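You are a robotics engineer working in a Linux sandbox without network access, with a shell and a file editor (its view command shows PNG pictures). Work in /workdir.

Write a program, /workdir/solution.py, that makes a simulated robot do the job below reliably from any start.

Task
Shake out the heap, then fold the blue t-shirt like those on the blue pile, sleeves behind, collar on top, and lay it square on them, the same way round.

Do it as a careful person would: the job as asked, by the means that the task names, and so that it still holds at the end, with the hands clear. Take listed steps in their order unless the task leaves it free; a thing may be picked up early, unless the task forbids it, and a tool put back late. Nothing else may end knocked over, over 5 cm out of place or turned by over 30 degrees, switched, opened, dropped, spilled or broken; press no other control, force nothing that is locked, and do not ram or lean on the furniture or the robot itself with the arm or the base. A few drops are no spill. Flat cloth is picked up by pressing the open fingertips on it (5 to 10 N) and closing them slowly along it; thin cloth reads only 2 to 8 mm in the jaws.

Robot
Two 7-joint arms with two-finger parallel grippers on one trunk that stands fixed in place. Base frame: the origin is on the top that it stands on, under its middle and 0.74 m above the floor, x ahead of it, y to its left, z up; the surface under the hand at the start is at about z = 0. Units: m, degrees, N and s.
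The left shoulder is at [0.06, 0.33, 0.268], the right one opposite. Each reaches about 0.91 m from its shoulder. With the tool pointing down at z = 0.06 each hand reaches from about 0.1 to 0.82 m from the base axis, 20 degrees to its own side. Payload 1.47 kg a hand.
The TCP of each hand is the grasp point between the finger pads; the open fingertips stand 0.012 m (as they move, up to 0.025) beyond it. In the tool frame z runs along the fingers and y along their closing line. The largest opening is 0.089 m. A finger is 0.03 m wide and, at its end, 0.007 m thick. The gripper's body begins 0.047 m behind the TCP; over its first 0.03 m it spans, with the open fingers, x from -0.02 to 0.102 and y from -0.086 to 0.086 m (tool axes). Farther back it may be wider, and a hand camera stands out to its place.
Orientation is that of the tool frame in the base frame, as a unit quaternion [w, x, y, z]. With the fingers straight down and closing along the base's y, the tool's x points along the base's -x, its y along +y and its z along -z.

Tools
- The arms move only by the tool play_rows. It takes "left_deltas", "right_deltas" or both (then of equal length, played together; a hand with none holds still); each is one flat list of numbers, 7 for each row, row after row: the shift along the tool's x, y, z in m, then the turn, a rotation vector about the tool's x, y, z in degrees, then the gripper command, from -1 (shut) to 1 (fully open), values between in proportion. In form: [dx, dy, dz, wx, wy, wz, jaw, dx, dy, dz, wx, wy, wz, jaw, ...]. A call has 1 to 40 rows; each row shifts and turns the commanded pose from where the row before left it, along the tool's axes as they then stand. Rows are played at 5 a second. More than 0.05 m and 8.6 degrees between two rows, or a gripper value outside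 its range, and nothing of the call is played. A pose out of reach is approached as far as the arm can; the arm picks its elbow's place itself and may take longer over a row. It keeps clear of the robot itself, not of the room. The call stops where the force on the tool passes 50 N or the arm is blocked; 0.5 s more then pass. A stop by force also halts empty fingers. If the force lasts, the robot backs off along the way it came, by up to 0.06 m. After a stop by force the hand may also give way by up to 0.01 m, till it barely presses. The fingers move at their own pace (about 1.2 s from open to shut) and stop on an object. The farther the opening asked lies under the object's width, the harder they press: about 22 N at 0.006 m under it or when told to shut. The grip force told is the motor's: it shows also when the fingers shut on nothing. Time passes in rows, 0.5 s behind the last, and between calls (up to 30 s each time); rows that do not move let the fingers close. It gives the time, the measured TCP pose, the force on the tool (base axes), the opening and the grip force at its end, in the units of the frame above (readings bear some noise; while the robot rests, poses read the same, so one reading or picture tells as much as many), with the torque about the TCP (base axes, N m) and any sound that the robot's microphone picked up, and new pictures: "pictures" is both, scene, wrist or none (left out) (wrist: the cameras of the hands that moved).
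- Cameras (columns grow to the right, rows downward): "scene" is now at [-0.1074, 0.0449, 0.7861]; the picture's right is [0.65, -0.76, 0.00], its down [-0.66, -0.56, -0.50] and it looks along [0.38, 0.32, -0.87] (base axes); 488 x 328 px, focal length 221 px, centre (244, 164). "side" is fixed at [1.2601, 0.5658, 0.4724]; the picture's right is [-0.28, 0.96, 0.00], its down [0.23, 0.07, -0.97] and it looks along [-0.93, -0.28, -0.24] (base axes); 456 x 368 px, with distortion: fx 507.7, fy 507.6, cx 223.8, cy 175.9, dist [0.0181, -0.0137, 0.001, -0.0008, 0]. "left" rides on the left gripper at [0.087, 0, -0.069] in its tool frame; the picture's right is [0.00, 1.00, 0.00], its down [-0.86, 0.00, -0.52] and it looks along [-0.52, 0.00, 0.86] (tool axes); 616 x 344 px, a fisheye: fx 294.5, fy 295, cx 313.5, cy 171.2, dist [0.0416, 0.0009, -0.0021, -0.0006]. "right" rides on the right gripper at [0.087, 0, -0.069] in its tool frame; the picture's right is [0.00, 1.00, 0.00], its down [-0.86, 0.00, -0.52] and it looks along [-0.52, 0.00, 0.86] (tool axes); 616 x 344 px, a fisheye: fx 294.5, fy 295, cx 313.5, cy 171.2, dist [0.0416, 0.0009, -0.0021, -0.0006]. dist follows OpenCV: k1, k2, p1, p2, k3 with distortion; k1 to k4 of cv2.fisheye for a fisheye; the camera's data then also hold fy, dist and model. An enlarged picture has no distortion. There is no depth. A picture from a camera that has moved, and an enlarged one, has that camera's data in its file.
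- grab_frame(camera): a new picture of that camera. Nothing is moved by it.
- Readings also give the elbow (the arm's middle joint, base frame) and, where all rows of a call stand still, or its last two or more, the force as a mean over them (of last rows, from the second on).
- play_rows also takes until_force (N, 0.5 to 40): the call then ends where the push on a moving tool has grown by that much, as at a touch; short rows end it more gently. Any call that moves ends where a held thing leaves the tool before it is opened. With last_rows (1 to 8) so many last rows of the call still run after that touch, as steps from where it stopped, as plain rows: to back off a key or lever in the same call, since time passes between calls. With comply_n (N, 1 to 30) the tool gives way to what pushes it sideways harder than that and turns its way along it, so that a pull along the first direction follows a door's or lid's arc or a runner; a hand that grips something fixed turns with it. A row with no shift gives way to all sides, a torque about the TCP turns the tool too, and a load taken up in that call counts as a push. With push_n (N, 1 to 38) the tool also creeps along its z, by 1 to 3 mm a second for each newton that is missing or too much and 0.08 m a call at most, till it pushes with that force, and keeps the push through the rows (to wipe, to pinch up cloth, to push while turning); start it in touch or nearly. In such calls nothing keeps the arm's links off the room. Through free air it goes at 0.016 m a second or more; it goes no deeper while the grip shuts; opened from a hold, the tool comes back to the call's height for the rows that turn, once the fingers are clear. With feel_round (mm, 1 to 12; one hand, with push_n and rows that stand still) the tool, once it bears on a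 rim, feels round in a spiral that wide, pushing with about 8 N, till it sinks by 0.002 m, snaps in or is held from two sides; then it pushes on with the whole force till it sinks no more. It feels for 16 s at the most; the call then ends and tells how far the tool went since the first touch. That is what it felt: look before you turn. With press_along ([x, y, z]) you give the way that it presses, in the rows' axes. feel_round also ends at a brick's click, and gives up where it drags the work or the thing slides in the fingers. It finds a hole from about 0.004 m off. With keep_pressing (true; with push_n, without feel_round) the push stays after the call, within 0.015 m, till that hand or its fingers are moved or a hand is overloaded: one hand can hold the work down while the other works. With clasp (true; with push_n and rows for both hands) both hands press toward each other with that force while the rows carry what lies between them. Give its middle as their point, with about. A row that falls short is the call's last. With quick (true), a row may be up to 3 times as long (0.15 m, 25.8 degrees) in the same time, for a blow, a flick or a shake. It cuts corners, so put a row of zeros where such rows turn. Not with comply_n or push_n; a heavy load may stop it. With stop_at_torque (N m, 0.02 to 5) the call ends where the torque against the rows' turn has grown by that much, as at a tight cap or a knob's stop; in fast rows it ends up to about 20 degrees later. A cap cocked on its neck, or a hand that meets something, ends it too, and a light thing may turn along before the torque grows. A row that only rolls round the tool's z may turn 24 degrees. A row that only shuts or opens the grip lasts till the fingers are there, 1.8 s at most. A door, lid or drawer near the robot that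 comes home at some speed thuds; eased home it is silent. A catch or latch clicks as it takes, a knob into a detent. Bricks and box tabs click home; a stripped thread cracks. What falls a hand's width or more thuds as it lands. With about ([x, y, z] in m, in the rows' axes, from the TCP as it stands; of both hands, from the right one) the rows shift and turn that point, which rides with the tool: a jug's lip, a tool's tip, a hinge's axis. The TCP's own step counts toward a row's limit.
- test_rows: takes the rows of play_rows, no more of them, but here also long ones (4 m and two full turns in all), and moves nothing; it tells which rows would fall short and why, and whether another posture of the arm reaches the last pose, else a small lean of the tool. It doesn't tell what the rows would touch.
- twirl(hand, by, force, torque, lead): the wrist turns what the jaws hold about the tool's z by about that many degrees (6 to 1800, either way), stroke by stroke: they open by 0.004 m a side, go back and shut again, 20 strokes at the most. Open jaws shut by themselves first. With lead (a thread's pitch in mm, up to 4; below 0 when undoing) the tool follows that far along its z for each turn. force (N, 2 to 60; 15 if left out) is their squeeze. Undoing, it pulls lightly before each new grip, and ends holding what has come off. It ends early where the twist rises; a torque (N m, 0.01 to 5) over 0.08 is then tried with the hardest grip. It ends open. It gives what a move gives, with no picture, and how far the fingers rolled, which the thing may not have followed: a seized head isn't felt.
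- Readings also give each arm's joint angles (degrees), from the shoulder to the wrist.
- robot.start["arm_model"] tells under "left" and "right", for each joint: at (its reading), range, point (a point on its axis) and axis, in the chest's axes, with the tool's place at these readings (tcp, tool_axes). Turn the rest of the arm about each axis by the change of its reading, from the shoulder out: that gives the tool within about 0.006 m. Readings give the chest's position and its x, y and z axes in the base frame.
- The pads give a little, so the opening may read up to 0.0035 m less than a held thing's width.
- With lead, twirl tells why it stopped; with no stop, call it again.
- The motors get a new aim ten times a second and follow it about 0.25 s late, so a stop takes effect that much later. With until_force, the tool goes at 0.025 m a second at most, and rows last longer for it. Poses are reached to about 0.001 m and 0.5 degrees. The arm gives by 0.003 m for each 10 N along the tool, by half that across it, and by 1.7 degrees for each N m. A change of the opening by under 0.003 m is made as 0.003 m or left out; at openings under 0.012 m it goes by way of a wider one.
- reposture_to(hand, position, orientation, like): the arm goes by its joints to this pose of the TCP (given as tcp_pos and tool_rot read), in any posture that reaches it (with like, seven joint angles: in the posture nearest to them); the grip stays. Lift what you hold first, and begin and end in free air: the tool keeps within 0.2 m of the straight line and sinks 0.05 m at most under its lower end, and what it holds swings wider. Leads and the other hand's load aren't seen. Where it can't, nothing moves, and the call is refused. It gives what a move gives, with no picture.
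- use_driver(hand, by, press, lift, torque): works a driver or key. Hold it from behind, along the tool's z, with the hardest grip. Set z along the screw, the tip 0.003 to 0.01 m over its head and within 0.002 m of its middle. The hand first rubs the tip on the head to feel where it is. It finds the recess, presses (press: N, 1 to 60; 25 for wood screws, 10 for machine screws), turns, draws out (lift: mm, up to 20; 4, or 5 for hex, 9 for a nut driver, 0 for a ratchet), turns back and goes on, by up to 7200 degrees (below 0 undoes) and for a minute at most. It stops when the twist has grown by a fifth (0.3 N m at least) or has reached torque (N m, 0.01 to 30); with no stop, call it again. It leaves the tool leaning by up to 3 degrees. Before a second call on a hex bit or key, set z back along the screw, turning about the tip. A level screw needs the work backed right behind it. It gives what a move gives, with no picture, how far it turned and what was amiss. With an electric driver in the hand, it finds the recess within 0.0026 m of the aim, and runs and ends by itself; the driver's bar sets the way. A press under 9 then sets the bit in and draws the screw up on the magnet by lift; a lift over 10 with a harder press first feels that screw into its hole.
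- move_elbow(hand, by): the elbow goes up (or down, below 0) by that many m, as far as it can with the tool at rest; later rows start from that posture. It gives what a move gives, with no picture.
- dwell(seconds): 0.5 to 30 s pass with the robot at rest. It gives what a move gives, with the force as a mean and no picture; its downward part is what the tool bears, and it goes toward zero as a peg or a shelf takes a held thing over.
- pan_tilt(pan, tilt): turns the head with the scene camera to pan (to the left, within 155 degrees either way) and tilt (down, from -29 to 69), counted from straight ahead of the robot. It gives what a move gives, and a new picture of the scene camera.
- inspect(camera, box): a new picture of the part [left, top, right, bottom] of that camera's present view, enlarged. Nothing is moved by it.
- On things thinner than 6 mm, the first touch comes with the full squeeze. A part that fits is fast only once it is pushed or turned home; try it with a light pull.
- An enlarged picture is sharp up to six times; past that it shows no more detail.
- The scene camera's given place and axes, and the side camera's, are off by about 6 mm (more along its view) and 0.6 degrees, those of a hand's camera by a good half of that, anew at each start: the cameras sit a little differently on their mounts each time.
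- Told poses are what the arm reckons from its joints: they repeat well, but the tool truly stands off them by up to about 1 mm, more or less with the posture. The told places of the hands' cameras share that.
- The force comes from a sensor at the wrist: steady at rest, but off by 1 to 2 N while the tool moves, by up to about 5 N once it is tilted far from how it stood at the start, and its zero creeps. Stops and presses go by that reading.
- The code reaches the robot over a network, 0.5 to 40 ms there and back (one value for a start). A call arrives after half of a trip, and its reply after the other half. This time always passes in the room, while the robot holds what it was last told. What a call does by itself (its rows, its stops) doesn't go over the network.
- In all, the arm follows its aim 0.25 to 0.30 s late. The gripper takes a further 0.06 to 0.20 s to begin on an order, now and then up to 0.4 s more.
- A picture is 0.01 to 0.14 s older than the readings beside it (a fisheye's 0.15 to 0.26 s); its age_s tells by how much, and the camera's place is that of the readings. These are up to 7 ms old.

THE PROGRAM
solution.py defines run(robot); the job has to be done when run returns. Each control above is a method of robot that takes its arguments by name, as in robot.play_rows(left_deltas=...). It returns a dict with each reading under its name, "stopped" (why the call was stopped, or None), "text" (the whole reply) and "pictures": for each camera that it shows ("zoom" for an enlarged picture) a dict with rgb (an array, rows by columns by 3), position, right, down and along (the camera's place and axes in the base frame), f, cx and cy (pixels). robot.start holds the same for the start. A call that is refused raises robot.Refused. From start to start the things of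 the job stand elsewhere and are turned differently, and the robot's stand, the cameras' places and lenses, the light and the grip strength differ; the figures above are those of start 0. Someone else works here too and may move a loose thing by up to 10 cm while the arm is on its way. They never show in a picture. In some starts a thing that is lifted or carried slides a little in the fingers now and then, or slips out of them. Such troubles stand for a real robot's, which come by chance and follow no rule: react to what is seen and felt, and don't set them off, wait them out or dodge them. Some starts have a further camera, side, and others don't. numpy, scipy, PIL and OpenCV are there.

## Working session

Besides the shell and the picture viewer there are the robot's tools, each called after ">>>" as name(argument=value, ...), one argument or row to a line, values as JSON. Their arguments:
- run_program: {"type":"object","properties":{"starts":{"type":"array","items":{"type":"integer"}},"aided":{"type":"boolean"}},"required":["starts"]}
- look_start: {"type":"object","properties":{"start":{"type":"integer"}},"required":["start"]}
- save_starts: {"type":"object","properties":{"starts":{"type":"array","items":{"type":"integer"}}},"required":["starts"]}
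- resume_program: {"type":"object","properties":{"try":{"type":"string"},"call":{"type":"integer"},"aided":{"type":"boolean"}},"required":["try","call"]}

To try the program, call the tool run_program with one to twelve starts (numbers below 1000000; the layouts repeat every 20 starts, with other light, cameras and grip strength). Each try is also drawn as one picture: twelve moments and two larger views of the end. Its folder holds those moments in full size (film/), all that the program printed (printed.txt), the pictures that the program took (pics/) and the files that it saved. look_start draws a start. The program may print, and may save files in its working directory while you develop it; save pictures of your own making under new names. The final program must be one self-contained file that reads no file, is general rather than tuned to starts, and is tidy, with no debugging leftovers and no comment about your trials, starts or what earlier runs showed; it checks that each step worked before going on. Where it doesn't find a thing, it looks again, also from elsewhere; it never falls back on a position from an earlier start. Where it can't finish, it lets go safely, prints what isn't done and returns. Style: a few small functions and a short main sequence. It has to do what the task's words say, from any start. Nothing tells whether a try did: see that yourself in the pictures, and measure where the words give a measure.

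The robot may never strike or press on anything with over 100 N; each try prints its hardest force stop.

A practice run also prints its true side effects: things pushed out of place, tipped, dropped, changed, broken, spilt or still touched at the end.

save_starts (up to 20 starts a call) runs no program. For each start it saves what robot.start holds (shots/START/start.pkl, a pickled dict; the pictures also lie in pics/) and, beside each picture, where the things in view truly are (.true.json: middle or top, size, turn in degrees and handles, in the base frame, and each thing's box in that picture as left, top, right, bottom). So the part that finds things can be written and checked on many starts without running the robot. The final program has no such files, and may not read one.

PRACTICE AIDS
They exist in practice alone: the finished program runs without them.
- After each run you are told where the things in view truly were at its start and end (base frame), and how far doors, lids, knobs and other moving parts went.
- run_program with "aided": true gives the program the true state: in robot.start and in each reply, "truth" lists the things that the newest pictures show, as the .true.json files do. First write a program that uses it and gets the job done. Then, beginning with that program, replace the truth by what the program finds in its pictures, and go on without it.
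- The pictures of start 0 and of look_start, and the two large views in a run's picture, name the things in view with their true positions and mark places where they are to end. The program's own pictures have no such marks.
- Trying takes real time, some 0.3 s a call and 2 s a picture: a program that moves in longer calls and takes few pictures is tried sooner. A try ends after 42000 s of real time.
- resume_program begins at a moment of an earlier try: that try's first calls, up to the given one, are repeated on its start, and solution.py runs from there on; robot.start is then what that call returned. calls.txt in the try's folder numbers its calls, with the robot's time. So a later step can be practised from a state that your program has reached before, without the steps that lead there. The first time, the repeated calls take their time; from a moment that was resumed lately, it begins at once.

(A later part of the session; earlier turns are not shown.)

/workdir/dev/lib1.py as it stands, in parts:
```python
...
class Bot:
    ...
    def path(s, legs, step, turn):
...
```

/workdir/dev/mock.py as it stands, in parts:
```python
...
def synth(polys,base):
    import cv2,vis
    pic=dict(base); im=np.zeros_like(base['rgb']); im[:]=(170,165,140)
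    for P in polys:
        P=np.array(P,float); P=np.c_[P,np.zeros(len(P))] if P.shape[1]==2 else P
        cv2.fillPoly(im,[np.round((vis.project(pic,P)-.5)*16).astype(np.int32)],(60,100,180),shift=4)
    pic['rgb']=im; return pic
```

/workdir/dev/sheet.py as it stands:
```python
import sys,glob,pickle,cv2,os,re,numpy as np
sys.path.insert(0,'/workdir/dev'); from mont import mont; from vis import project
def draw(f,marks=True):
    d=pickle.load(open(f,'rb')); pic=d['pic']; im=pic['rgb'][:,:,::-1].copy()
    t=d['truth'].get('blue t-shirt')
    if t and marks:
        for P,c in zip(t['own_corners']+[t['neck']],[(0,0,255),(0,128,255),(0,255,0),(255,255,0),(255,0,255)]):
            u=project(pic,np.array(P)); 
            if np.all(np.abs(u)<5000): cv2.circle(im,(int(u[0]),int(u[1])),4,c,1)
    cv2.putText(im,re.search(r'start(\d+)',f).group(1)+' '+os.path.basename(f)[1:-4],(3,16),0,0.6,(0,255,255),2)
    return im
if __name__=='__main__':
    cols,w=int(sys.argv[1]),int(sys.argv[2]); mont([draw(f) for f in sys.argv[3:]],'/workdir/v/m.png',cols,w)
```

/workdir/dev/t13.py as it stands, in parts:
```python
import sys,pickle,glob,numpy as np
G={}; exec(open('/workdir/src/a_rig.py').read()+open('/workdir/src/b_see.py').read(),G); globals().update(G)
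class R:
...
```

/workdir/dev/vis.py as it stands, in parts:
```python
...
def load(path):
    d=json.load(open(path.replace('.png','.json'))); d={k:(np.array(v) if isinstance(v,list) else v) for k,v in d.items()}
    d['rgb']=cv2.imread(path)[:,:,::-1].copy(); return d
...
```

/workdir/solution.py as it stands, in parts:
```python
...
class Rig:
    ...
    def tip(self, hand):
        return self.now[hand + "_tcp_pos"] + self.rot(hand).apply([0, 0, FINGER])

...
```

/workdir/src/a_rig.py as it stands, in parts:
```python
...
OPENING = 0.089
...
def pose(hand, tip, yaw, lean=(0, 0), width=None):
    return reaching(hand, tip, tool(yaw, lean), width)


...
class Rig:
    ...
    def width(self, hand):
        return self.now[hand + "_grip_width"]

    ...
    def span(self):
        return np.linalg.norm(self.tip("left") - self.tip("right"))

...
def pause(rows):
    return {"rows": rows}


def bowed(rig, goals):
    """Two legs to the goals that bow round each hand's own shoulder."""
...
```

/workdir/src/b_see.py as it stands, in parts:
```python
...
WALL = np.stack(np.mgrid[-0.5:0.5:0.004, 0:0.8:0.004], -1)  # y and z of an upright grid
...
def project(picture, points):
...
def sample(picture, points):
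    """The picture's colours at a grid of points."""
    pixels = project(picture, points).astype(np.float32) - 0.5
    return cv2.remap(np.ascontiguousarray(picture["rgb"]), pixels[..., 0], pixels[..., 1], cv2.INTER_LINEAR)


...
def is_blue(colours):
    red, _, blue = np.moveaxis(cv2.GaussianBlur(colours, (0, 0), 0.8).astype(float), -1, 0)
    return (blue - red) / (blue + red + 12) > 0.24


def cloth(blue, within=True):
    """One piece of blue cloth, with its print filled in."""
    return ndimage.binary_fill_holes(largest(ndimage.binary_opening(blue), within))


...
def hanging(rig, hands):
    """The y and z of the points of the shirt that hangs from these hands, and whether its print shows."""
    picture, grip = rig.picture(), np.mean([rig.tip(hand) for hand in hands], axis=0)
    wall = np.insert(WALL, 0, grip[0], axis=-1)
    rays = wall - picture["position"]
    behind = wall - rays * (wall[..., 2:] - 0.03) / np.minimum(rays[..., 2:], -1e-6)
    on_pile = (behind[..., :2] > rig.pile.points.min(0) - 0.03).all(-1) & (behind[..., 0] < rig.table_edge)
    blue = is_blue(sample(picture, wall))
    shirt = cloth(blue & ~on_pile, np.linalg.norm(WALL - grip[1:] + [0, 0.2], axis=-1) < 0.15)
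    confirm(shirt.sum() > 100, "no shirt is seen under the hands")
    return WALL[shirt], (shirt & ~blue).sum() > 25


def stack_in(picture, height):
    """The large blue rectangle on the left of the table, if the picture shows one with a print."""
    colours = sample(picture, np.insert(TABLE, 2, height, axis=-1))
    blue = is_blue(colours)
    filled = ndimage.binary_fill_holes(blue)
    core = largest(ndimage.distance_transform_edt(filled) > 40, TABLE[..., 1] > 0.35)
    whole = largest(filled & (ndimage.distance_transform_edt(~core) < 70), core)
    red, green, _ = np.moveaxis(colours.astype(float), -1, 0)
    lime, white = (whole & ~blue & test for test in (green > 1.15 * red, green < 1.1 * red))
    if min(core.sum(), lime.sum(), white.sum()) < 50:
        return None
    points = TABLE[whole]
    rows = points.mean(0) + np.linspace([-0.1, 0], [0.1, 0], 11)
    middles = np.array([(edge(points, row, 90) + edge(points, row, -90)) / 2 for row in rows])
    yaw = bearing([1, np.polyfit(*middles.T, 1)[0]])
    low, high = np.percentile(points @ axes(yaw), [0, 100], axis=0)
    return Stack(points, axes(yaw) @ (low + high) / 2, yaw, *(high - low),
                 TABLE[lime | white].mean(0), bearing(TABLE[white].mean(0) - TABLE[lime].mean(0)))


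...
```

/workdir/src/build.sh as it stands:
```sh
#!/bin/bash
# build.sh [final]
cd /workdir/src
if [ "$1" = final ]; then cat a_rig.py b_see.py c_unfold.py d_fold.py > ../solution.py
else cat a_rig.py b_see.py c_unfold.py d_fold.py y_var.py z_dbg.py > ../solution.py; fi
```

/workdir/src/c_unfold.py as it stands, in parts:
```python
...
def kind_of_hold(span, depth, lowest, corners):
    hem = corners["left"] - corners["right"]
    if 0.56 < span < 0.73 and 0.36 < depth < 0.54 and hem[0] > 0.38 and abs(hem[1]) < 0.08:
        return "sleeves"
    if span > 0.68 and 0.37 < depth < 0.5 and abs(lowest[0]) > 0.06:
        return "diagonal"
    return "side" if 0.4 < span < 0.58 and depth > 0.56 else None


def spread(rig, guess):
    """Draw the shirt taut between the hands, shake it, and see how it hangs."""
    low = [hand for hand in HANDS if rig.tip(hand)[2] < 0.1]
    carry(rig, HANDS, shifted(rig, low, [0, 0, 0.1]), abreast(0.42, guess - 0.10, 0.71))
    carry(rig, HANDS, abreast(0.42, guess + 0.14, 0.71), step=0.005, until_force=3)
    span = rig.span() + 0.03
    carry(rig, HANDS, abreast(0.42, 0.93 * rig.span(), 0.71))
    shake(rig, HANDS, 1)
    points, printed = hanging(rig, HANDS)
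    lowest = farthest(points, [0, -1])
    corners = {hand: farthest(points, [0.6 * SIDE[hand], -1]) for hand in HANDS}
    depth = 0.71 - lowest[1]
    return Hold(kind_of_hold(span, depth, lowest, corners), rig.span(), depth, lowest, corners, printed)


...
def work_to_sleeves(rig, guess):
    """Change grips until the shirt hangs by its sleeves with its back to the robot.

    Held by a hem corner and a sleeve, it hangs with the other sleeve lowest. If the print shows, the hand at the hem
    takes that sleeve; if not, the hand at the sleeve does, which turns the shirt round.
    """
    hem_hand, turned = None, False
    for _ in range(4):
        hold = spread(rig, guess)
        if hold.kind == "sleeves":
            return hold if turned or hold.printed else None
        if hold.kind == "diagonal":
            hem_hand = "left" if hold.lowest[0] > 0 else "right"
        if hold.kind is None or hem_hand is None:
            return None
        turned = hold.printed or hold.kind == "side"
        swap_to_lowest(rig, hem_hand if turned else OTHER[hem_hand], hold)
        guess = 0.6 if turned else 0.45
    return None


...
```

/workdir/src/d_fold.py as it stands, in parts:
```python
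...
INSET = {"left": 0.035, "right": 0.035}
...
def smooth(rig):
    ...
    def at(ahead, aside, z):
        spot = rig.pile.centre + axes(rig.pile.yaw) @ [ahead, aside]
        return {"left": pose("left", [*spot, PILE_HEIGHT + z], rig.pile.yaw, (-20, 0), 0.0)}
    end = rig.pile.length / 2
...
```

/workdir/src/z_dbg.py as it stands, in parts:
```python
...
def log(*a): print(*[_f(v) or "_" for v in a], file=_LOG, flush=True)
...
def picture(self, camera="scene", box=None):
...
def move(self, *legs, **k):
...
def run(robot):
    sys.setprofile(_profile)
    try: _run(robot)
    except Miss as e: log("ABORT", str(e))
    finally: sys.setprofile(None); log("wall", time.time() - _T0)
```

```bash
cd /workdir; python - <<'EOF'
s=open('src/b_see.py').read()
s=s.replace('''def cloth(''','''def is_lime(colours):
    red, green, blue = np.moveaxis(colours.astype(float), -1, 0)
    return (green > 0.95 * blue) & (green > 1.15 * red)


def cloth(''',1)
s=s.replace('''    blue = is_blue(sample(picture, wall))
    shirt = cloth(blue & ~on_pile,''','''    colours = sample(picture, wall)
    shirt = cloth(is_blue(colours) & ~on_pile,''')
s=s.replace("return WALL[shirt], (shirt & ~blue).sum() > 25","return WALL[shirt], (ndimage.binary_erosion(shirt, iterations=2) & is_lime(colours)).sum() > 15")
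s=s.replace('''    red, green, _ = np.moveaxis(colours.astype(float), -1, 0)
    lime, white = (whole & ~blue & test for test in (green > 1.15 * red, green < 1.1 * red))
''','''    lime, white = whole & is_lime(colours), whole & ~blue & (colours[..., 0] > 0.9 * colours[..., 1])
''')
open('src/b_see.py','w').write(s)
s=open('src/c_unfold.py').read()
s=s.replace("0.56 < span < 0.73 and 0.36 < depth < 0.54 and hem[0] > 0.38","0.5 < span < 0.66 and 0.36 < depth < 0.54 and hem[0] > 0.37")
s=s.replace("span > 0.68 and 0.37 < depth < 0.5 and","span > 0.62 and 0.345 < depth < 0.48 and").replace("0.4 < span < 0.58 and depth > 0.56","0.35 < span < 0.52 and depth > 0.56")
s=s.replace("    span = rig.span() + 0.03\n","").replace("kind_of_hold(span, depth, lowest, corners), rig","kind_of_hold(rig.span(), depth, lowest, corners), rig")
s=s.replace("guess = 0.6 if turned else 0.45","guess = 0.6 if turned else 0.44")
open('src/c_unfold.py','w').write(s)
EOF
cat > src/y_var.py <<'EOF'

TRACE = "dangle spread take_packet lay_body waist_grip ends_of check get_ready pinch halve fold_sides kind_of_hold far_edge"
EOF
src/build.sh
cat > dev/t16.py <<'EOF'
import sys,pickle,os,glob,numpy as np,cv2
sys.path.insert(0,'/workdir/dev'); import mock
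os.chdir('/tmp')
G={}; exec(open('/workdir/solution.py').read(),G); S=pickle.load(open('/workdir/shots/0/start.pkl','rb'))
L=lambda p:pickle.load(open(glob.glob('/workdir/runs/'+p+'*')[0],'rb'))['pic']
PILE=np.array(eval(sys.argv[1])) if len(sys.argv)>1 else None
seq=iter(['018_start0/s002','018_start0/s005','018_start0/s003','007_start0/s001',
 '007_start0/s002','007_start0/s003','007_start0/s004','007_start12/s006','007_start12/s007','007_start0/s006','007_start0/s007',
 'body','body','014_start0/s007','014_start0/s008','014_start0/s008','014_start0/s010','018_start0/s003','014_start0/s012','018_start0/s003']+['018_start0/s003']*50)
def pics(m):
    k=next(seq)
    if k=='body': return mock.synth([[(0.58,0.235),(0.58,-0.23),(0.2,-0.23),(0.17,-0.27),(0.17,0.27),(0.2,0.235)]],L('014_start0/s006'))
    return L(k)
class M(mock.Mock):
    def pan_tilt(s,pan,tilt): return s.out(pictures={'scene':L('018_start0/s001')})
    def play_rows(s,**k):
        f=sys._getframe(1); names=[]
        while f: names.append(f.f_code.co_name); f=f.f_back
        import io,contextlib; b=io.StringIO()
        if 'until_force' in k: k={**k,'left_deltas':k['left_deltas'][:7*14],'right_deltas':k['right_deltas'][:7*14]}
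        with contextlib.redirect_stdout(b): o=super().play_rows(**k)
        if b.getvalue(): print([n for n in names if n not in('call','move','carry','<module>','run','fold_and_stack','play_rows')][:2],b.getvalue().strip())
        return o
G['seen_tip']=lambda rig,p,h:rig.tip(h)
h0=G['hanging']; kinds=iter(['diagonal','side','sleeves']); G['kind_of_hold']=lambda *a:next(kinds)
def hanging(rig,hands):
    p,pr=h0(rig,hands); z=rig.tip(hands[0])[2]
    if z<0.6: return p+[0,0.06],True
    if len(hands)==2 and not hasattr(hanging,'k'): hanging.k=1; return p+[0,0.08],False
    return p,pr
G['hanging']=hanging
if PILE is not None:
    s0=G['stack_in']; G['stack_in']=lambda p,h:(lambda s:s._replace(centre=PILE[:2],yaw=PILE[2],points=s.points+PILE[:2]-s.centre))(s0(p,h))
c0=G['confirm']
def confirm(f,o):
    if not f: print('   CONFIRM FAILED',o)
G['confirm']=confirm
m=M(S,pics); G['run'](m); print(m.t,m.n); print(''.join(l[:230].rstrip()+'\n' for l in open('log.txt') if not l.startswith(('  snap','pinch','  short spread'))))
EOF
python dev/t16.py
```

```text
['shake', 'dangle'] call 9 t=24.1 rows 10 {'right dq': (44.187, 4)} {'right': [0.37, 0.08, 0.84]}
['pinch', 'take'] call 48 t=105.6 rows 14 {'gap': (0.029, 13)} {'left': [0.44, -0.29, 0.04], 'right': [0.27, -0.25, 0.04]}
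['pinch', 'take'] call 49 t=106.9 rows 4 {'gap': (0.029, 3)} {'left': [0.44, -0.29, 0.04], 'right': [0.27, -0.25, 0.04]}
['fold_side', 'fold_sides'] call 50 t=109.2 rows 9 {'gap': (0.033, 0)} {'left': [0.45, -0.07, 0.05], 'right': [0.26, -0.07, 0.05]}
['pinch', 'take'] call 62 t=128.4 rows 10 {'left dq': (42.611, 5)} {'left': [0.24, 0.08, 0.04], 'right': [0.25, -0.14, 0.04]}
['lay_on_pile'] call 65 t=136.3 rows 17 {'gap': (0.035, 16)} {'left': [0.2, 0.63, 0.48], 'right': [0.2, 0.39, 0.47]}
['lay_on_pile'] call 66 t=140.0 rows 16 {'gap': (0.034, 1)} {'left': [0.55, 0.62, 0.08], 'right': [0.53, 0.38, 0.07]}
155.7 75
far_edge t=11.6 w=0.089,0.089 ->0.602
get_ready t=13.6 w=0.089,0.089 ->None hand=right
dangle t=24.1 w=0.060000017499999996,0.005 ->0.731 hand=right other=left
spread t=38.6 w=0.005,0.005 ->(diagonal,0.712,0.422,[0.14,0.288],([0.148,0.288],[-0.176,0.38]),False) guess=0.731 low=(left) printed=False lowest=[0.14,0.288] corners=([0.148,0.288],[-0.176,0.38]) depth=0.422
spread t=57.5 w=0.005,0.005 ->(side,0.441,0.638,[-0.096,0.072],([-0.08,0.072],[-0.224,0.12]),True) guess=0.440 low=(left,right) printed=True lowest=[-0.096,0.072] corners=([-0.08,0.072],[-0.224,0.12]) depth=0.638
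spread t=76.4 w=0.005,0.005 ->(sleeves,0.590,0.438,[-0.168,0.272],([0.264,0.288],[-0.168,0.272]),False) guess=0.600 low=(left) printed=False lowest=[-0.168,0.272] corners=([0.264,0.288],[-0.168,0.272]) depth=0.438
lay_body t=86.3 w=0.060000017499999996,0.060000017499999996 ->None hold=(sleeves,0.590,0.438,[-0.168,0.272],([0.264,0.288],[-0.168,0.272]),False) start=0.567 _=0 corners=([0.576,0.232],[0.576,-0.228]) gaps=(0.026,0.026)
waist_grip t=86.3 w=0.060000017499999996,0.060000017499999996 ->None hand=left below=0.294 side=1 corner=[0.576,0.232] way=0.000 hem=[0.576,0.222]
waist_grip t=86.3 w=0.060000017499999996,0.060000017499999996 ->None hand=right below=0.294 side=-1 corner=[0.576,-0.228] way=-0.000 hem=[0.576,-0.216]
halve t=102.3 w=0.045000002,0.045000002 ->None printed=True beyond=0.647 half=0.219
ends_of t=102.3 w=0.045000002,0.045000002 ->([0.238,-0.02],[0.613,-0.06]) inside=[0.278,-0.031] fold=[0.238,-0.02]
fold_sides t=123.9 w=0.039999981999999996,0.039999981999999996 ->None fold=[0.238,-0.02] top=[0.613,-0.06] hand=left
ends_of t=125.9 w=0.089,0.039999981999999996 ->([0.23,-0.029],[0.606,-0.057]) inside=[0.27,-0.037] fold=[0.23,-0.029]
take_packet t=129.7 w=0.005,0.005 ->(0.376,(0.108,-0.108)) packet=(0.376,-0.029)
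check t=155.7 w=0.089,0.039999981999999996 ->None beyond=[-0.003,-0.004]
wall 14.017
```

```bash
cd /workdir; sed -i 's/rig.pile.yaw, (-20, 0), 0.0)/rig.pile.yaw + 90, (-20, 0), 0.0)/' src/d_fold.py
cat > src/y_var.py <<'EOF'

TRACE = "dangle spread take_packet lay_body waist_grip ends_of check get_ready pinch halve fold_sides far_edge"
CAP = 170
class Done(Exception): pass
_dangle, _smooth, _check, _confirm, _get_ready = dangle, smooth, check, confirm, get_ready
def get_ready(rig):
    v = int(rig.robot.start["left_tcp_pos"][0] * 1e4 + 0.5) % 2
    INSET["right"] = (0.035, 0.022)[v]; log("VARIANT", v); _get_ready(rig); log("PILE", *rig.pile[1:], rig.camera_error)
def dangle(rig, hand):
    if rig.now["time"] > CAP: raise Done
    return _dangle(rig, hand)
def confirm(fact, otherwise):
    if not fact: log("MISS", sys._getframe(1).f_code.co_name, sys._getframe(2).f_code.co_name, otherwise, _S["rig"].now["time"], _S["rig"].width("left"), _S["rig"].width("right"))
    _confirm(fact, otherwise)
def extra(rig):
    if "side" in rig.robot.start["pictures"]: rig.picture("side", [150, 200, 400, 368])
    rig.move(*bowed(rig, {"left": pose("left", [0.37, 0.52, 0.36], 0, (22, 0), OPENING)}), pause(1)); rig.picture("left")
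def smooth(rig):
    extra(rig); _smooth(rig)
def check(rig):
    try: _check(rig)
    except Miss: pass
    if "side" in rig.robot.start["pictures"]: rig.picture("side", [150, 200, 400, 368])
    rig.move(*bowed(rig, {"left": pose("left", [0.40, 0.22, 0.13], 90, (0, 88), OPENING)}), pause(1)); rig.picture("left")
    log("END", str(_S["truth"].get("blue t-shirt"))[40:200])
EOF
sed -i 's/except Miss as e: log("ABORT", str(e))/except (Miss, Done) as e: log("ABORT", str(e), _S["rig"].now["time"])/' src/z_dbg.py
python - <<'EOF'
import pickle,sys,numpy as np
sys.path.insert(0,'/workdir/dev'); from vis import project
for s in (0,1,2,3,5,7,8,12):
    S=pickle.load(open(f'/workdir/shots/{s}/start.pkl','rb')); p=S['pictures'].get('side')
    if p: 
        u=project({k:(np.array(v) if isinstance(v,list) else v) for k,v in p.items()},[[x,y,z] for x in(.18,.56) for y in (.36,.68) for z in (0,.1)]); print(s,p['rgb'].shape,u.min(0).round(),u.max(0).round())
EOF
```

```text
0 (368, 456, 3) [225. 221.] [444. 389.]
1 (368, 456, 3) [268. 236.] [673. 550.]
2 (368, 456, 3) [187. 264.] [795. 872.]
3 (368, 456, 3) [260. 250.] [697. 700.]
5 (368, 456, 3) [267. 215.] [626. 411.]
7 (368, 456, 3) [250. 179.] [464. 302.]
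8 (368, 456, 3) [214. 234.] [562. 582.]
12 (368, 456, 3) [248. 191.] [476. 327.]
```

```bash
cd /workdir; python - <<'EOF'
s=open('src/y_var.py').read()
s=s.replace('''    if "side" in rig.robot.start["pictures"]: rig.picture("side", [150, 200, 400, 368])
    rig.move(*bowed(rig, {"left": pose("left", [0.37, 0.52, 0.36], 0, (22, 0), OPENING)}), pause(1)); rig.picture("left")
''','''    rig.move(*bowed(rig, {"left": pose("left", [0.37, 0.52, 0.36], 0, (22, 0), OPENING), "right": pose("right", [0.45, 0.27, 0.05], 90, (0, 72), OPENING)}), pause(1)); rig.picture("left"); rig.picture("right")
''')
s=s.replace('''    if "side" in rig.robot.start["pictures"]: rig.picture("side", [150, 200, 400, 368])
    rig.move(*bowed(rig, {"left": pose("left", [0.40, 0.22, 0.13], 90, (0, 88), OPENING)}), pause(1)); rig.picture("left")
''','''    rig.picture("right")
''')
s=s.replace("    extra(rig); _smooth(rig)","    extra(rig); rig.move({'right': pose('right', [0.45, 0.2, 0.05], 90, (0, 72))}); _smooth(rig)")
s=s.replace("    rig.picture(\"right\")\n    log","    rig.move({'right': pose('right', [0.45, 0.27, 0.05], 90, (0, 72))}, pause(1)); rig.picture(\"right\")\n    log")
open('src/y_var.py','w').write(s)
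EOF
src/build.sh; python dev/t16.py '[0.385,0.543,7]' | cut -c1-200 | grep -v "^spread\|^waist"
```

```text
['shake', 'dangle'] call 9 t=24.1 rows 10 {'right dq': (44.187, 4)} {'right': [0.37, 0.08, 0.84]}
['pinch', 'take'] call 48 t=105.6 rows 14 {'gap': (0.029, 13)} {'left': [0.44, -0.29, 0.04], 'right': [0.27, -0.25, 0.04]}
['pinch', 'take'] call 49 t=106.9 rows 4 {'gap': (0.029, 3)} {'left': [0.44, -0.29, 0.04], 'right': [0.27, -0.25, 0.04]}
['fold_side', 'fold_sides'] call 50 t=109.2 rows 9 {'gap': (0.033, 0)} {'left': [0.45, -0.07, 0.05], 'right': [0.26, -0.07, 0.05]}
['pinch', 'take'] call 62 t=128.4 rows 10 {'left dq': (42.611, 5)} {'left': [0.24, 0.08, 0.04], 'right': [0.25, -0.14, 0.04]}
['lay_on_pile'] call 66 t=140.0 rows 16 {'right short': (0.016, 15), 'right dq': (95.761, 14)} {'left': [0.54, 0.67, 0.08], 'right': [0.55, 0.42, 0.06]}
['let_go', 'lay_on_pile'] call 67 t=140.7 rows 1 {'right short': (0.016, 0)} {'left': [0.54, 0.67, 0.08], 'right': [0.55, 0.42, 0.06]}
['let_go', 'lay_on_pile'] call 68 t=141.8 rows 3 {'right dq': (76.972, 0)} {'left': [0.56, 0.66, 0.19], 'right': [0.54, 0.38, 0.15]}
['lay_on_pile'] call 69 t=143.5 rows 6 {'right dq': (55.797, 2)} {'left': [0.45, 0.55, 0.27], 'right': [0.45, -0.0, 0.32]}
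160.79999999999998 78
VARIANT 0
far_edge t=11.6 w=0.089,0.089 ->0.602
get_ready t=13.6 w=0.089,0.089 ->None hand=right
PILE [0.385,0.543] 7.000 0.350 0.281 [0.394,0.518] -179.974 [0.0,0.0,0.0,0.0,0.0,0.0]
get_ready t=13.6 w=0.089,0.089 ->None v=0
dangle t=24.1 w=0.060000017499999996,0.005 ->0.731 hand=right other=left
dangle t=24.1 w=0.060000017499999996,0.005 ->0.731 hand=right
lay_body t=86.3 w=0.060000017499999996,0.060000017499999996 ->None hold=(sleeves,0.590,0.438,[-0.168,0.272],([0.264,0.288],[-0.168,0.272]),False) start=0.567 _=0 corners=([0.576,0.232],[0.576,-0.228])
halve t=102.3 w=0.045000002,0.045000002 ->None printed=True beyond=0.647 half=0.219
ends_of t=102.3 w=0.045000002,0.045000002 ->([0.238,-0.02],[0.613,-0.06]) inside=[0.278,-0.031] fold=[0.238,-0.02]
fold_sides t=123.9 w=0.039999981999999996,0.039999981999999996 ->None fold=[0.238,-0.02] top=[0.613,-0.06] hand=left
ends_of t=125.9 w=0.089,0.039999981999999996 ->([0.23,-0.029],[0.606,-0.057]) inside=[0.27,-0.037] fold=[0.23,-0.029]
take_packet t=129.7 w=0.005,0.005 ->(0.376,(0.108,-0.108)) packet=(0.376,-0.029)
check t=159.9 w=0.089,0.089 ->None beyond=[0.01,0.011]
END _
check t=160.8 w=0.089,0.089 ->None
wall 16.245
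```

>>> run_program(
  starts=[40,41,42,43,44,45,46,47,48,49,50,52],
  aided=true,
)

```text
start 40: the program ran to its end; ended at 212 s after 103 calls; force stops 0; side effects: staff tee is still touched; picture: runs/019_start40/film.png
truly, at the start (base frame, m): blue t-shirt middle [0.341, 0.198, 0.044], its own corners (two of the hem, then the upper outer ends) [[0.248, 0.19, 0.004], [0.352, 0.216, 0.002], [0.261, 0.073, 0.012], [0.273, 0.257, 0.001]], the middle of its top edge [0.451, 0.166, 0.005], 12% lying open; folded blue t-shirt middle [0.369, 0.521, 0.029], turned 89.0 degrees; folded blue t-shirt middle [0.364, 0.53, 0.009], turned 87.0 degrees
truly, at the end (base frame, m): blue t-shirt middle [0.421, -0.049, 0.551], its own corners (two of the hem, then the upper outer ends) [[0.444, 0.224, 0.696], [0.373, -0.065, 0.416], [0.42, -0.209, 0.624], [0.448, 0.113, 0.275]], the middle of its top edge [0.363, -0.2, 0.372], 12% lying open
Not done yet: the fingers close on nothing.

start 41: the program ran to its end; ended at 225 s after 100 calls; force stops 0; side effects: staff tee is still touched; picture: runs/019_start41/film.png
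truly, at the start (base frame, m): blue t-shirt middle [0.342, 0.198, 0.044], its own corners (two of the hem, then the upper outer ends) [[0.248, 0.19, 0.004], [0.352, 0.216, 0.002], [0.261, 0.073, 0.012], [0.273, 0.257, 0.001]], the middle of its top edge [0.451, 0.166, 0.005], 12% lying open; folded blue t-shirt middle [0.371, 0.526, 0.029], turned 97.0 degrees; folded blue t-shirt middle [0.366, 0.526, 0.009], turned 95.0 degrees
truly, at the end (base frame, m): blue t-shirt middle [0.424, -0.001, 0.524], its own corners (two of the hem, then the upper outer ends) [[0.424, 0.165, 0.151], [0.434, -0.283, 0.242], [0.441, -0.239, 0.657], [0.423, 0.204, 0.624]], the middle of its top edge [0.383, 0.089, 0.602], 12% lying open

start 42: the program ran to its end; ended at 222 s after 106 calls; force stops 0; side effects: staff tee is still touched; picture: runs/019_start42/film.png
truly, at the start (base frame, m): blue t-shirt middle [0.358, 0.177, 0.054], its own corners (two of the hem, then the upper outer ends) [[0.44, 0.138, 0.002], [0.415, 0.156, 0.002], [0.446, 0.225, 0.026], [0.435, 0.218, 0.001]], the middle of its top edge [0.328, 0.187, 0.087], 10% lying open; folded blue t-shirt middle [0.353, 0.535, 0.029], turned 89.0 degrees; folded blue t-shirt middle [0.348, 0.545, 0.009], turned 86.0 degrees
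truly, at the end (base frame, m): blue t-shirt middle [0.481, 0.101, 0.025], its own corners (two of the hem, then the upper outer ends) [[0.359, 0.272, 0.007], [0.389, -0.063, 0.002], [0.598, 0.146, 0.006], [0.536, 0.257, 0.048]], the middle of its top edge [0.545, 0.157, 0.031], 31% lying open; folded blue t-shirt middle [0.353, 0.535, 0.029], turned 89.0 degrees; folded blue t-shirt middle [0.348, 0.545, 0.009], turned 86.0 degrees
Not done yet: the fingers close on nothing.
Not done yet: stopped in row 15 (right hand): the held thing left the tool; the commanded pose is now the measured one.

start 43: the program ran to its end; ended at 181 s after 86 calls; force stops 0; side effects: staff tee is still touched; picture: runs/019_start43/film.png
truly, at the start (base frame, m): blue t-shirt middle [0.358, 0.153, 0.044], its own corners (two of the hem, then the upper outer ends) [[0.452, 0.16, 0.003], [0.348, 0.134, 0.002], [0.439, 0.278, 0.012], [0.427, 0.093, 0.001]], the middle of its top edge [0.249, 0.184, 0.005], 12% lying open; folded blue t-shirt middle [0.351, 0.543, 0.029], turned 92.0 degrees; folded blue t-shirt middle [0.345, 0.549, 0.009], turned 90.0 degrees
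truly, at the end (base frame, m): blue t-shirt middle [0.426, 0.027, 0.644], its own corners (two of the hem, then the upper outer ends) [[0.438, 0.03, 0.373], [0.418, 0.34, 0.711], [0.417, 0.343, 0.711], [0.43, -0.325, 0.691]], the middle of its top edge [0.46, 0.006, 0.598], 17% lying open

start 44: the program ran to its end; ended at 224 s after 108 calls; force stops 0; side effects: staff tee is still touched; picture: runs/019_start44/film.png
truly, at the start (base frame, m): blue t-shirt middle [0.358, 0.177, 0.054], its own corners (two of the hem, then the upper outer ends) [[0.44, 0.138, 0.002], [0.415, 0.156, 0.002], [0.446, 0.225, 0.026], [0.435, 0.218, 0.001]], the middle of its top edge [0.328, 0.187, 0.087], 10% lying open; folded blue t-shirt middle [0.36, 0.517, 0.029], turned 92.0 degrees; folded blue t-shirt middle [0.354, 0.523, 0.009], turned 90.0 degrees
truly, at the end (base frame, m): blue t-shirt middle [0.421, -0.017, 0.531], its own corners (two of the hem, then the upper outer ends) [[0.429, 0.23, 0.231], [0.461, -0.19, 0.167], [0.466, -0.274, 0.616], [0.413, 0.236, 0.675]], the middle of its top edge [0.464, -0.103, 0.644], 12% lying open

start 45: the program ran to its end; ended at 264 s after 130 calls; force stops 0; side effects: staff tee is still touched; picture: runs/019_start45/film.png
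truly, at the start (base frame, m): blue t-shirt middle [0.358, 0.153, 0.044], its own corners (two of the hem, then the upper outer ends) [[0.452, 0.16, 0.003], [0.348, 0.134, 0.002], [0.439, 0.278, 0.012], [0.427, 0.093, 0.001]], the middle of its top edge [0.249, 0.184, 0.005], 12% lying open; folded blue t-shirt middle [0.371, 0.505, 0.029], turned 90.0 degrees; folded blue t-shirt middle [0.365, 0.514, 0.009], turned 88.0 degrees
truly, at the end (base frame, m): blue t-shirt middle [0.31, 0.044, 0.011], its own corners (two of the hem, then the upper outer ends) [[0.562, -0.209, 0.002], [0.535, 0.256, 0.001], [0.239, 0.234, 0.018], [0.193, -0.227, 0.019]], the middle of its top edge [0.247, 0.084, 0.002], 60% lying open; green shorts middle [0.395, -0.564, 0.04], its own corners (two of the hem, then the upper outer ends) [[0.339, -0.382, 0.03], [0.323, -0.398, 0.042], [0.243, -0.512, 0.034], [0.243, -0.501, 0.043]], the middle of its top edge [0.235, -0.692, 0.049], 33% lying open; folded green shorts middle [0.373, -0.549, 0.024], turned 91.0 degrees; folded green shorts middle [0.391, -0.534, 0.008], turned 89.0 degrees; laundry tub middle [0.015, -0.585, 0.03], turned 90.0 degrees
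Not done yet: the fingers close on nothing.

start 46: the program ran to its end; ended at 174 s after 85 calls; force stops 0; side effects: staff tee is still touched; picture: runs/019_start46/film.png
truly, at the start (base frame, m): blue t-shirt middle [0.358, 0.177, 0.054], its own corners (two of the hem, then the upper outer ends) [[0.44, 0.138, 0.002], [0.415, 0.155, 0.002], [0.446, 0.225, 0.026], [0.435, 0.218, 0.001]], the middle of its top edge [0.328, 0.186, 0.087], 10% lying open; folded blue t-shirt middle [0.354, 0.493, 0.029], turned 91.0 degrees; folded blue t-shirt middle [0.348, 0.5, 0.009], turned 89.0 degrees
truly, at the end (base frame, m): blue t-shirt middle [0.312, 0.023, 0.01], its own corners (two of the hem, then the upper outer ends) [[0.505, -0.22, 0.002], [0.539, 0.261, 0.002], [0.198, 0.252, 0.041], [0.199, -0.227, 0.012]], the middle of its top edge [0.269, 0.073, 0.002], 58% lying open; green shorts middle [0.395, -0.564, 0.04], its own corners (two of the hem, then the upper outer ends) [[0.338, -0.381, 0.031], [0.323, -0.398, 0.042], [0.242, -0.512, 0.033], [0.243, -0.501, 0.043]], the middle of its top edge [0.234, -0.692, 0.049], 33% lying open; folded green shorts middle [0.373, -0.549, 0.024], turned 91.0 degrees; folded green shorts middle [0.391, -0.535, 0.008], turned 89.0 degrees; laundry tub middle [0.015, -0.585, 0.03], turned 90.0 degrees
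Not done yet: the fingers close on nothing.

start 47: the program ran to its end; ended at 174 s after 81 calls; force stops 0; side effects: staff tee is still touched; picture: runs/019_start47/film.png
truly, at the start (base frame, m): blue t-shirt middle [0.342, 0.173, 0.054], its own corners (two of the hem, then the upper outer ends) [[0.26, 0.212, 0.002], [0.285, 0.195, 0.002], [0.254, 0.125, 0.026], [0.265, 0.132, 0.001]], the middle of its top edge [0.372, 0.164, 0.087], 10% lying open; folded blue t-shirt middle [0.361, 0.526, 0.029], turned 92.0 degrees; folded blue t-shirt middle [0.354, 0.533, 0.009], turned 89.0 degrees
truly, at the end (base frame, m): blue t-shirt middle [0.429, -0.008, 0.611], its own corners (two of the hem, then the upper outer ends) [[0.446, 0.303, 0.69], [0.457, 0.143, 0.387], [0.457, -0.265, 0.662], [0.435, 0.068, 0.381]], the middle of its top edge [0.409, -0.236, 0.584], 14% lying open

start 48: the program ran to its end; ended at 184 s after 90 calls; force stops 0; side effects: staff tee is still touched; picture: runs/019_start48/film.png
truly, at the start (base frame, m): blue t-shirt middle [0.358, 0.177, 0.054], its own corners (two of the hem, then the upper outer ends) [[0.44, 0.138, 0.002], [0.415, 0.155, 0.002], [0.446, 0.225, 0.026], [0.435, 0.218, 0.001]], the middle of its top edge [0.328, 0.186, 0.087], 10% lying open; folded blue t-shirt middle [0.383, 0.527, 0.029], turned 91.0 degrees; folded blue t-shirt middle [0.376, 0.535, 0.009], turned 88.0 degrees
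truly, at the end (base frame, m): blue t-shirt middle [0.403, -0.063, 0.056], its own corners (two of the hem, then the upper outer ends) [[0.341, 0.19, 0.01], [0.421, 0.075, 0.001], [0.376, -0.035, 0.001], [0.434, -0.299, 0.07]], the middle of its top edge [0.412, -0.269, 0.143], 24% lying open; folded blue t-shirt middle [0.383, 0.527, 0.029], turned 91.0 degrees; folded blue t-shirt middle [0.376, 0.535, 0.009], turned 88.0 degrees; green shorts middle [0.395, -0.564, 0.04], its own corners (two of the hem, then the upper outer ends) [[0.339, -0.381, 0.03], [0.323, -0.398, 0.042], [0.242, -0.512, 0.034], [0.243, -0.501, 0.043]], the middle of its top edge [0.234, -0.692, 0.049], 33% lying open; folded green shorts middle [0.373, -0.549, 0.024], turned 91.0 degrees; folded green shorts middle [0.391, -0.535, 0.008], turned 89.0 degrees
Not done yet: the fingers close on nothing.

start 49: the program ran to its end; ended at 181 s after 86 calls; force stops 0; side effects: staff tee is still touched; picture: runs/019_start49/film.png
truly, at the start (base frame, m): blue t-shirt middle [0.358, 0.153, 0.044], its own corners (two of the hem, then the upper outer ends) [[0.452, 0.16, 0.003], [0.348, 0.134, 0.002], [0.439, 0.278, 0.012], [0.427, 0.093, 0.001]], the middle of its top edge [0.249, 0.184, 0.005], 12% lying open; folded blue t-shirt middle [0.365, 0.506, 0.029], turned 88.0 degrees; folded blue t-shirt middle [0.36, 0.517, 0.009], turned 86.0 degrees
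truly, at the end (base frame, m): blue t-shirt middle [0.467, -0.04, 0.019], its own corners (two of the hem, then the upper outer ends) [[0.364, 0.041, 0.009], [0.543, 0.327, 0.103], [0.341, 0.088, 0.001], [0.539, -0.279, 0.042]], the middle of its top edge [0.355, -0.243, 0.004], 45% lying open; folded blue t-shirt middle [0.365, 0.506, 0.029], turned 88.0 degrees; folded blue t-shirt middle [0.36, 0.517, 0.009], turned 86.0 degrees

start 50: the program ran to its end; ended at 205 s after 93 calls; force stops 0; side effects: staff tee is still touched; picture: runs/019_start50/film.png
truly, at the start (base frame, m): blue t-shirt middle [0.342, 0.198, 0.044], its own corners (two of the hem, then the upper outer ends) [[0.248, 0.19, 0.004], [0.352, 0.216, 0.002], [0.261, 0.073, 0.012], [0.273, 0.257, 0.001]], the middle of its top edge [0.451, 0.166, 0.005], 12% lying open; folded blue t-shirt middle [0.353, 0.53, 0.029], turned 92.0 degrees; folded blue t-shirt middle [0.346, 0.537, 0.009], turned 89.0 degrees
truly, at the end (base frame, m): blue t-shirt middle [0.481, -0.028, 0.013], its own corners (two of the hem, then the upper outer ends) [[0.307, 0.139, 0.004], [0.532, 0.363, 0.018], [0.285, 0.03, 0.001], [0.499, -0.34, 0.019]], the middle of its top edge [0.477, -0.247, 0.003], 49% lying open; folded blue t-shirt middle [0.353, 0.53, 0.029], turned 92.0 degrees; folded blue t-shirt middle [0.346, 0.537, 0.009], turned 89.0 degrees; green shorts middle [0.395, -0.564, 0.04], its own corners (two of the hem, then the upper outer ends) [[0.338, -0.381, 0.031], [0.323, -0.398, 0.042], [0.242, -0.512, 0.033], [0.243, -0.501, 0.043]], the middle of its top edge [0.234, -0.692, 0.049], 33% lying open; folded green shorts middle [0.373, -0.549, 0.024], turned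 91.0 degrees; folded green shorts middle [0.391, -0.535, 0.008], turned 89.0 degrees
Not done yet: the fingers close on nothing.

start 52: the program ran to its end; ended at 215 s after 99 calls; force stops 0; side effects: staff tee is still touched; picture: runs/019_start52/film.png
truly, at the start (base frame, m): blue t-shirt middle [0.342, 0.198, 0.044], its own corners (two of the hem, then the upper outer ends) [[0.248, 0.19, 0.004], [0.352, 0.216, 0.002], [0.261, 0.073, 0.012], [0.273, 0.257, 0.001]], the middle of its top edge [0.451, 0.166, 0.005], 12% lying open; folded blue t-shirt middle [0.376, 0.542, 0.029], turned 92.0 degrees; folded blue t-shirt middle [0.37, 0.548, 0.009], turned 89.0 degrees
truly, at the end (base frame, m): blue t-shirt middle [0.469, -0.042, 0.015], its own corners (two of the hem, then the upper outer ends) [[0.334, 0.163, 0.008], [0.494, 0.311, 0.013], [0.301, -0.004, 0.001], [0.494, -0.294, 0.032]], the middle of its top edge [0.467, -0.261, 0.002], 49% lying open; folded blue t-shirt middle [0.376, 0.542, 0.029], turned 92.0 degrees; folded blue t-shirt middle [0.37, 0.548, 0.009], turned 89.0 degrees; green shorts middle [0.395, -0.564, 0.04], its own corners (two of the hem, then the upper outer ends) [[0.338, -0.381, 0.031], [0.323, -0.398, 0.042], [0.242, -0.512, 0.033], [0.243, -0.501, 0.043]], the middle of its top edge [0.234, -0.692, 0.049], 33% lying open; folded green shorts middle [0.373, -0.549, 0.024], turned 91.0 degrees; folded green shorts middle [0.391, -0.535, 0.008], turned 89.0 degrees
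Not done yet: the fingers close on nothing.
```

```bash
cd /workdir; cat > dev/story.py <<'EOF'
import sys,re
for d in sys.argv[1:]:
    out=[]
    for l in open(d+'/log.txt'):
        w=l.split(); t=re.search(r't=(\d+)',l); wd=re.search(r'w=([\d.]+),([\d.]+)',l)
        ws=wd and '%d/%d'%(float(wd[1])*1000+.5,float(wd[2])*1000+.5)
        if w[0]=='dangle' and 'other=' in l: out.append(f"D{w[4][5].upper()}{w[3][3:6]}")
        elif w[0]=='pinch': out.append(('p' if 'True' in w[3] else 'X')+ws)
        elif w[0]=='spread':
            g=lambda k:(re.search(k+r'=(\S+)',l) or [0,'?'])[1]; k=re.search(r'->\((\w+),([\d.]+)',l)
            out.append(f"[{k[1][:4]+k[2][1:4] if k else 'none'} d{g('depth')[1:4]} {'L' if g('printed')=='True' else '-'} @{t[1]}]")
        elif w[0]=='MISS': out.append(f'MISS({w[1]},{w[2]}:{" ".join(w[3:8])})')
        elif w[0] in('STOP','short','flipped'): out.append(f'{w[0]}({" ".join(w[1:4])})')
        elif w[0] in('lay_body','halve','fold_sides','take_packet','check'): out.append(w[0].upper()+'@'+t[1])
        elif w[0] in ('wall','ABORT','END'): out.append(l.strip()[:30])
    print(d.split('_')[-1],' '.join(out))
EOF
python dev/story.py runs/019_*
```

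```text
start40 p60/6 DR.75 p5/5 [diag.70 d.39 - @50] p5/3 [side.42 d.63 L @78] p5/3 [side.49 d.62 - @99] short(carry left 0.008) short(carry right 0.010) X0/3 X0/3 X0/3 DR.83 p5/3 short(carry left 0.009) [diag.69 d.47 - @165] p7/3 [side.38 d.63 L @188] short(carry left 0.012) short(carry right 0.010) p6/8 [none d.42 - @211] ABORT _ 211.900 wall 6381.660
start41 p60/5 DR.73 p5/5 [diag.69 d.40 - @50] p4/5 [side.41 d.63 L @74] p4/4 [side.48 d.63 - @97] short(carry left 0.008) p4/4 [diag.68 d.41 - @123] p4/5 DL.72 p4/6 [diag.68 d.40 - @175] p4/6 short(carry right 0.009) [side.38 d.62 - @202] short(carry left 0.010) short(carry right 0.011) p4/5 [none d.55 - @225] ABORT _ 225.000 wall 7200.237
start42 p60/10 DR.30 p4/9 DL.69 p4/7 [diag.62 d.34 L @67] p4/5 [slee.62 d.46 - @89] LAY_BODY@109 X0/3 X0/3 X0/4 HALVE@146 short(pinch left 0.092) X0/61 short(let_go left 0.109) p6/61 DL.78 p5/3 [diag.67 d.47 - @195] p5/4 [side.37 d.64 L @218] STOP(carry stopped in) ABORT _ 222.400 wall 6791.617
start43 p60/9 DR.36 p4/8 DL.83 p4/7 [diag.71 d.40 - @65] p4/5 [side.43 d.63 L @92] p5/4 [side.48 d.63 - @113] short(carry left 0.010) short(carry right 0.010) p4/4 [diag.62 d.43 L @140] p5/4 DR.83 p7/4 short(carry left 0.009) [none d.33 - @181] ABORT _ 181.100 wall 5988.252
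start44 p60/10 DR.33 p4/8 DL.76 p4/6 [diag.64 d.44 - @67] p4/2 [side.45 d.71 L @89] short(carry left 0.014) short(carry right 0.014) short(swap_to_lowest left 0.008) p6/2 [side.49 d.63 - @110] short(carry right 0.010) p3/2 [diag.68 d.46 - @135] p5/2 DR.81 p4/2 [diag.75 d.45 - @177] p5/2 [side.43 d.63 - @201] short(carry right 0.008) p5/7 [none d.53 - @224] ABORT _ 224.200 wall 6952.261
start45 p60/8 DR.36 p4/7 short(carry left 0.009) DL.79 p4/7 [none d.40 - @66] DR.74 p4/7 [diag.68 d.37 - @92] p4/6 [side.35 d.62 L @117] short(carry left 0.009) short(carry right 0.009) p4/2 [none d.68 L @139] DL.82 p4/2 [diag.74 d.44 L @169] p4/7 [slee.59 d.47 - @192] LAY_BODY@213 X0/0 X0/0 X0/0 HALVE@242 short(pinch left 0.090) X0/60 p7/60 ABORT _ 264.000 wall 7468.602
start46 p60/11 DR.31 p5/9 DL.77 p5/5 [diag.73 d.43 L @72] p5/8 [slee.58 d.44 - @94] LAY_BODY@121 X3/0 X0/0 X0/0 HALVE@155 short(pinch left 0.091) X0/60 short(let_go left 0.112) p8/60 ABORT _ 174.000 wall 5345.293
start47 p60/10 DR.48 p7/9 DL.63 p6/4 [none d.40 - @71] DR.74 p5/4 [none d.38 - @98] DL.76 p5/6 [none d.37 - @127] DR.61 p6/6 DL.67 p6/5 [none d.32 - @173] ABORT _ 173.900 wall 5779.877
start48 p60/10 DR.30 p4/9 DL.73 p3/5 [none d.35 - @71] DR.64 p7/4 [none d.33 - @97] DL.68 X7/0 X7/0 X7/0 DL.65 p7/5 [none d.33 - @165] DR.60 p4/5 ABORT _ 183.900 wall 5845.936
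start49 p60/10 DR.36 p4/8 short(carry left 0.008) DL.70 p4/8 [none d.38 - @70] DR.72 p4/7 [diag.63 d.34 - @95] p4/6 [side.37 d.61 L @118] p5/5 [side.48 d.63 - @139] short(carry left 0.011) short(carry right 0.010) p4/4 [diag.68 d.45 - @168] p3/5 ABORT _ 181.300 wall 6839.455
start50 p60/5 DR.75 p5/4 [diag.70 d.39 - @49] p5/4 short(carry right 0.009) [side.39 d.62 L @75] short(carry right 0.009) p5/4 [side.47 d.61 - @97] short(carry left 0.011) short(carry right 0.009) p3/4 [none d.43 - @128] DL.83 p3/7 [diag.74 d.41 - @158] X2/0 X2/0 X2/1 ABORT _ 205.300 wall 6342.716
start52 p60/5 DR.73 p4/4 [diag.69 d.39 - @51] p4/5 [side.41 d.63 L @75] p5/4 [side.48 d.65 - @96] short(carry left 0.011) short(carry right 0.011) p4/4 [diag.63 d.45 - @125] p2/6 DL.77 p2/5 [diag.69 d.41 - @168] X2/0 X2/0 X2/0 ABORT _ 214.700 wall 6525.410
```

```bash
cd /workdir; ls runs/019_start41/*.pkl | xargs -n1 basename | tr '\n' ' '; python dev/sheet.py 5 380 $(ls runs/019_start41/s0*.pkl | sed -n '4,13p') $(ls runs/019_start52/s0*.pkl | sed -n '7,11p') $(ls runs/019_start45/s0*.pkl | sed -n '13,17p')
```

```text
s001_calibrate.pkl s002_get_ready.pkl s003_view_stack.pkl s004_find.pkl s005_dangle.pkl s006_find.pkl s007_spread.pkl s008_find.pkl s009_spread.pkl s010_find.pkl s011_spread.pkl s012_find.pkl s013_spread.pkl s014_find.pkl s015_dangle.pkl s016_find.pkl s017_spread.pkl s018_find.pkl s019_spread.pkl s020_find.pkl s021_spread.pkl 
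```

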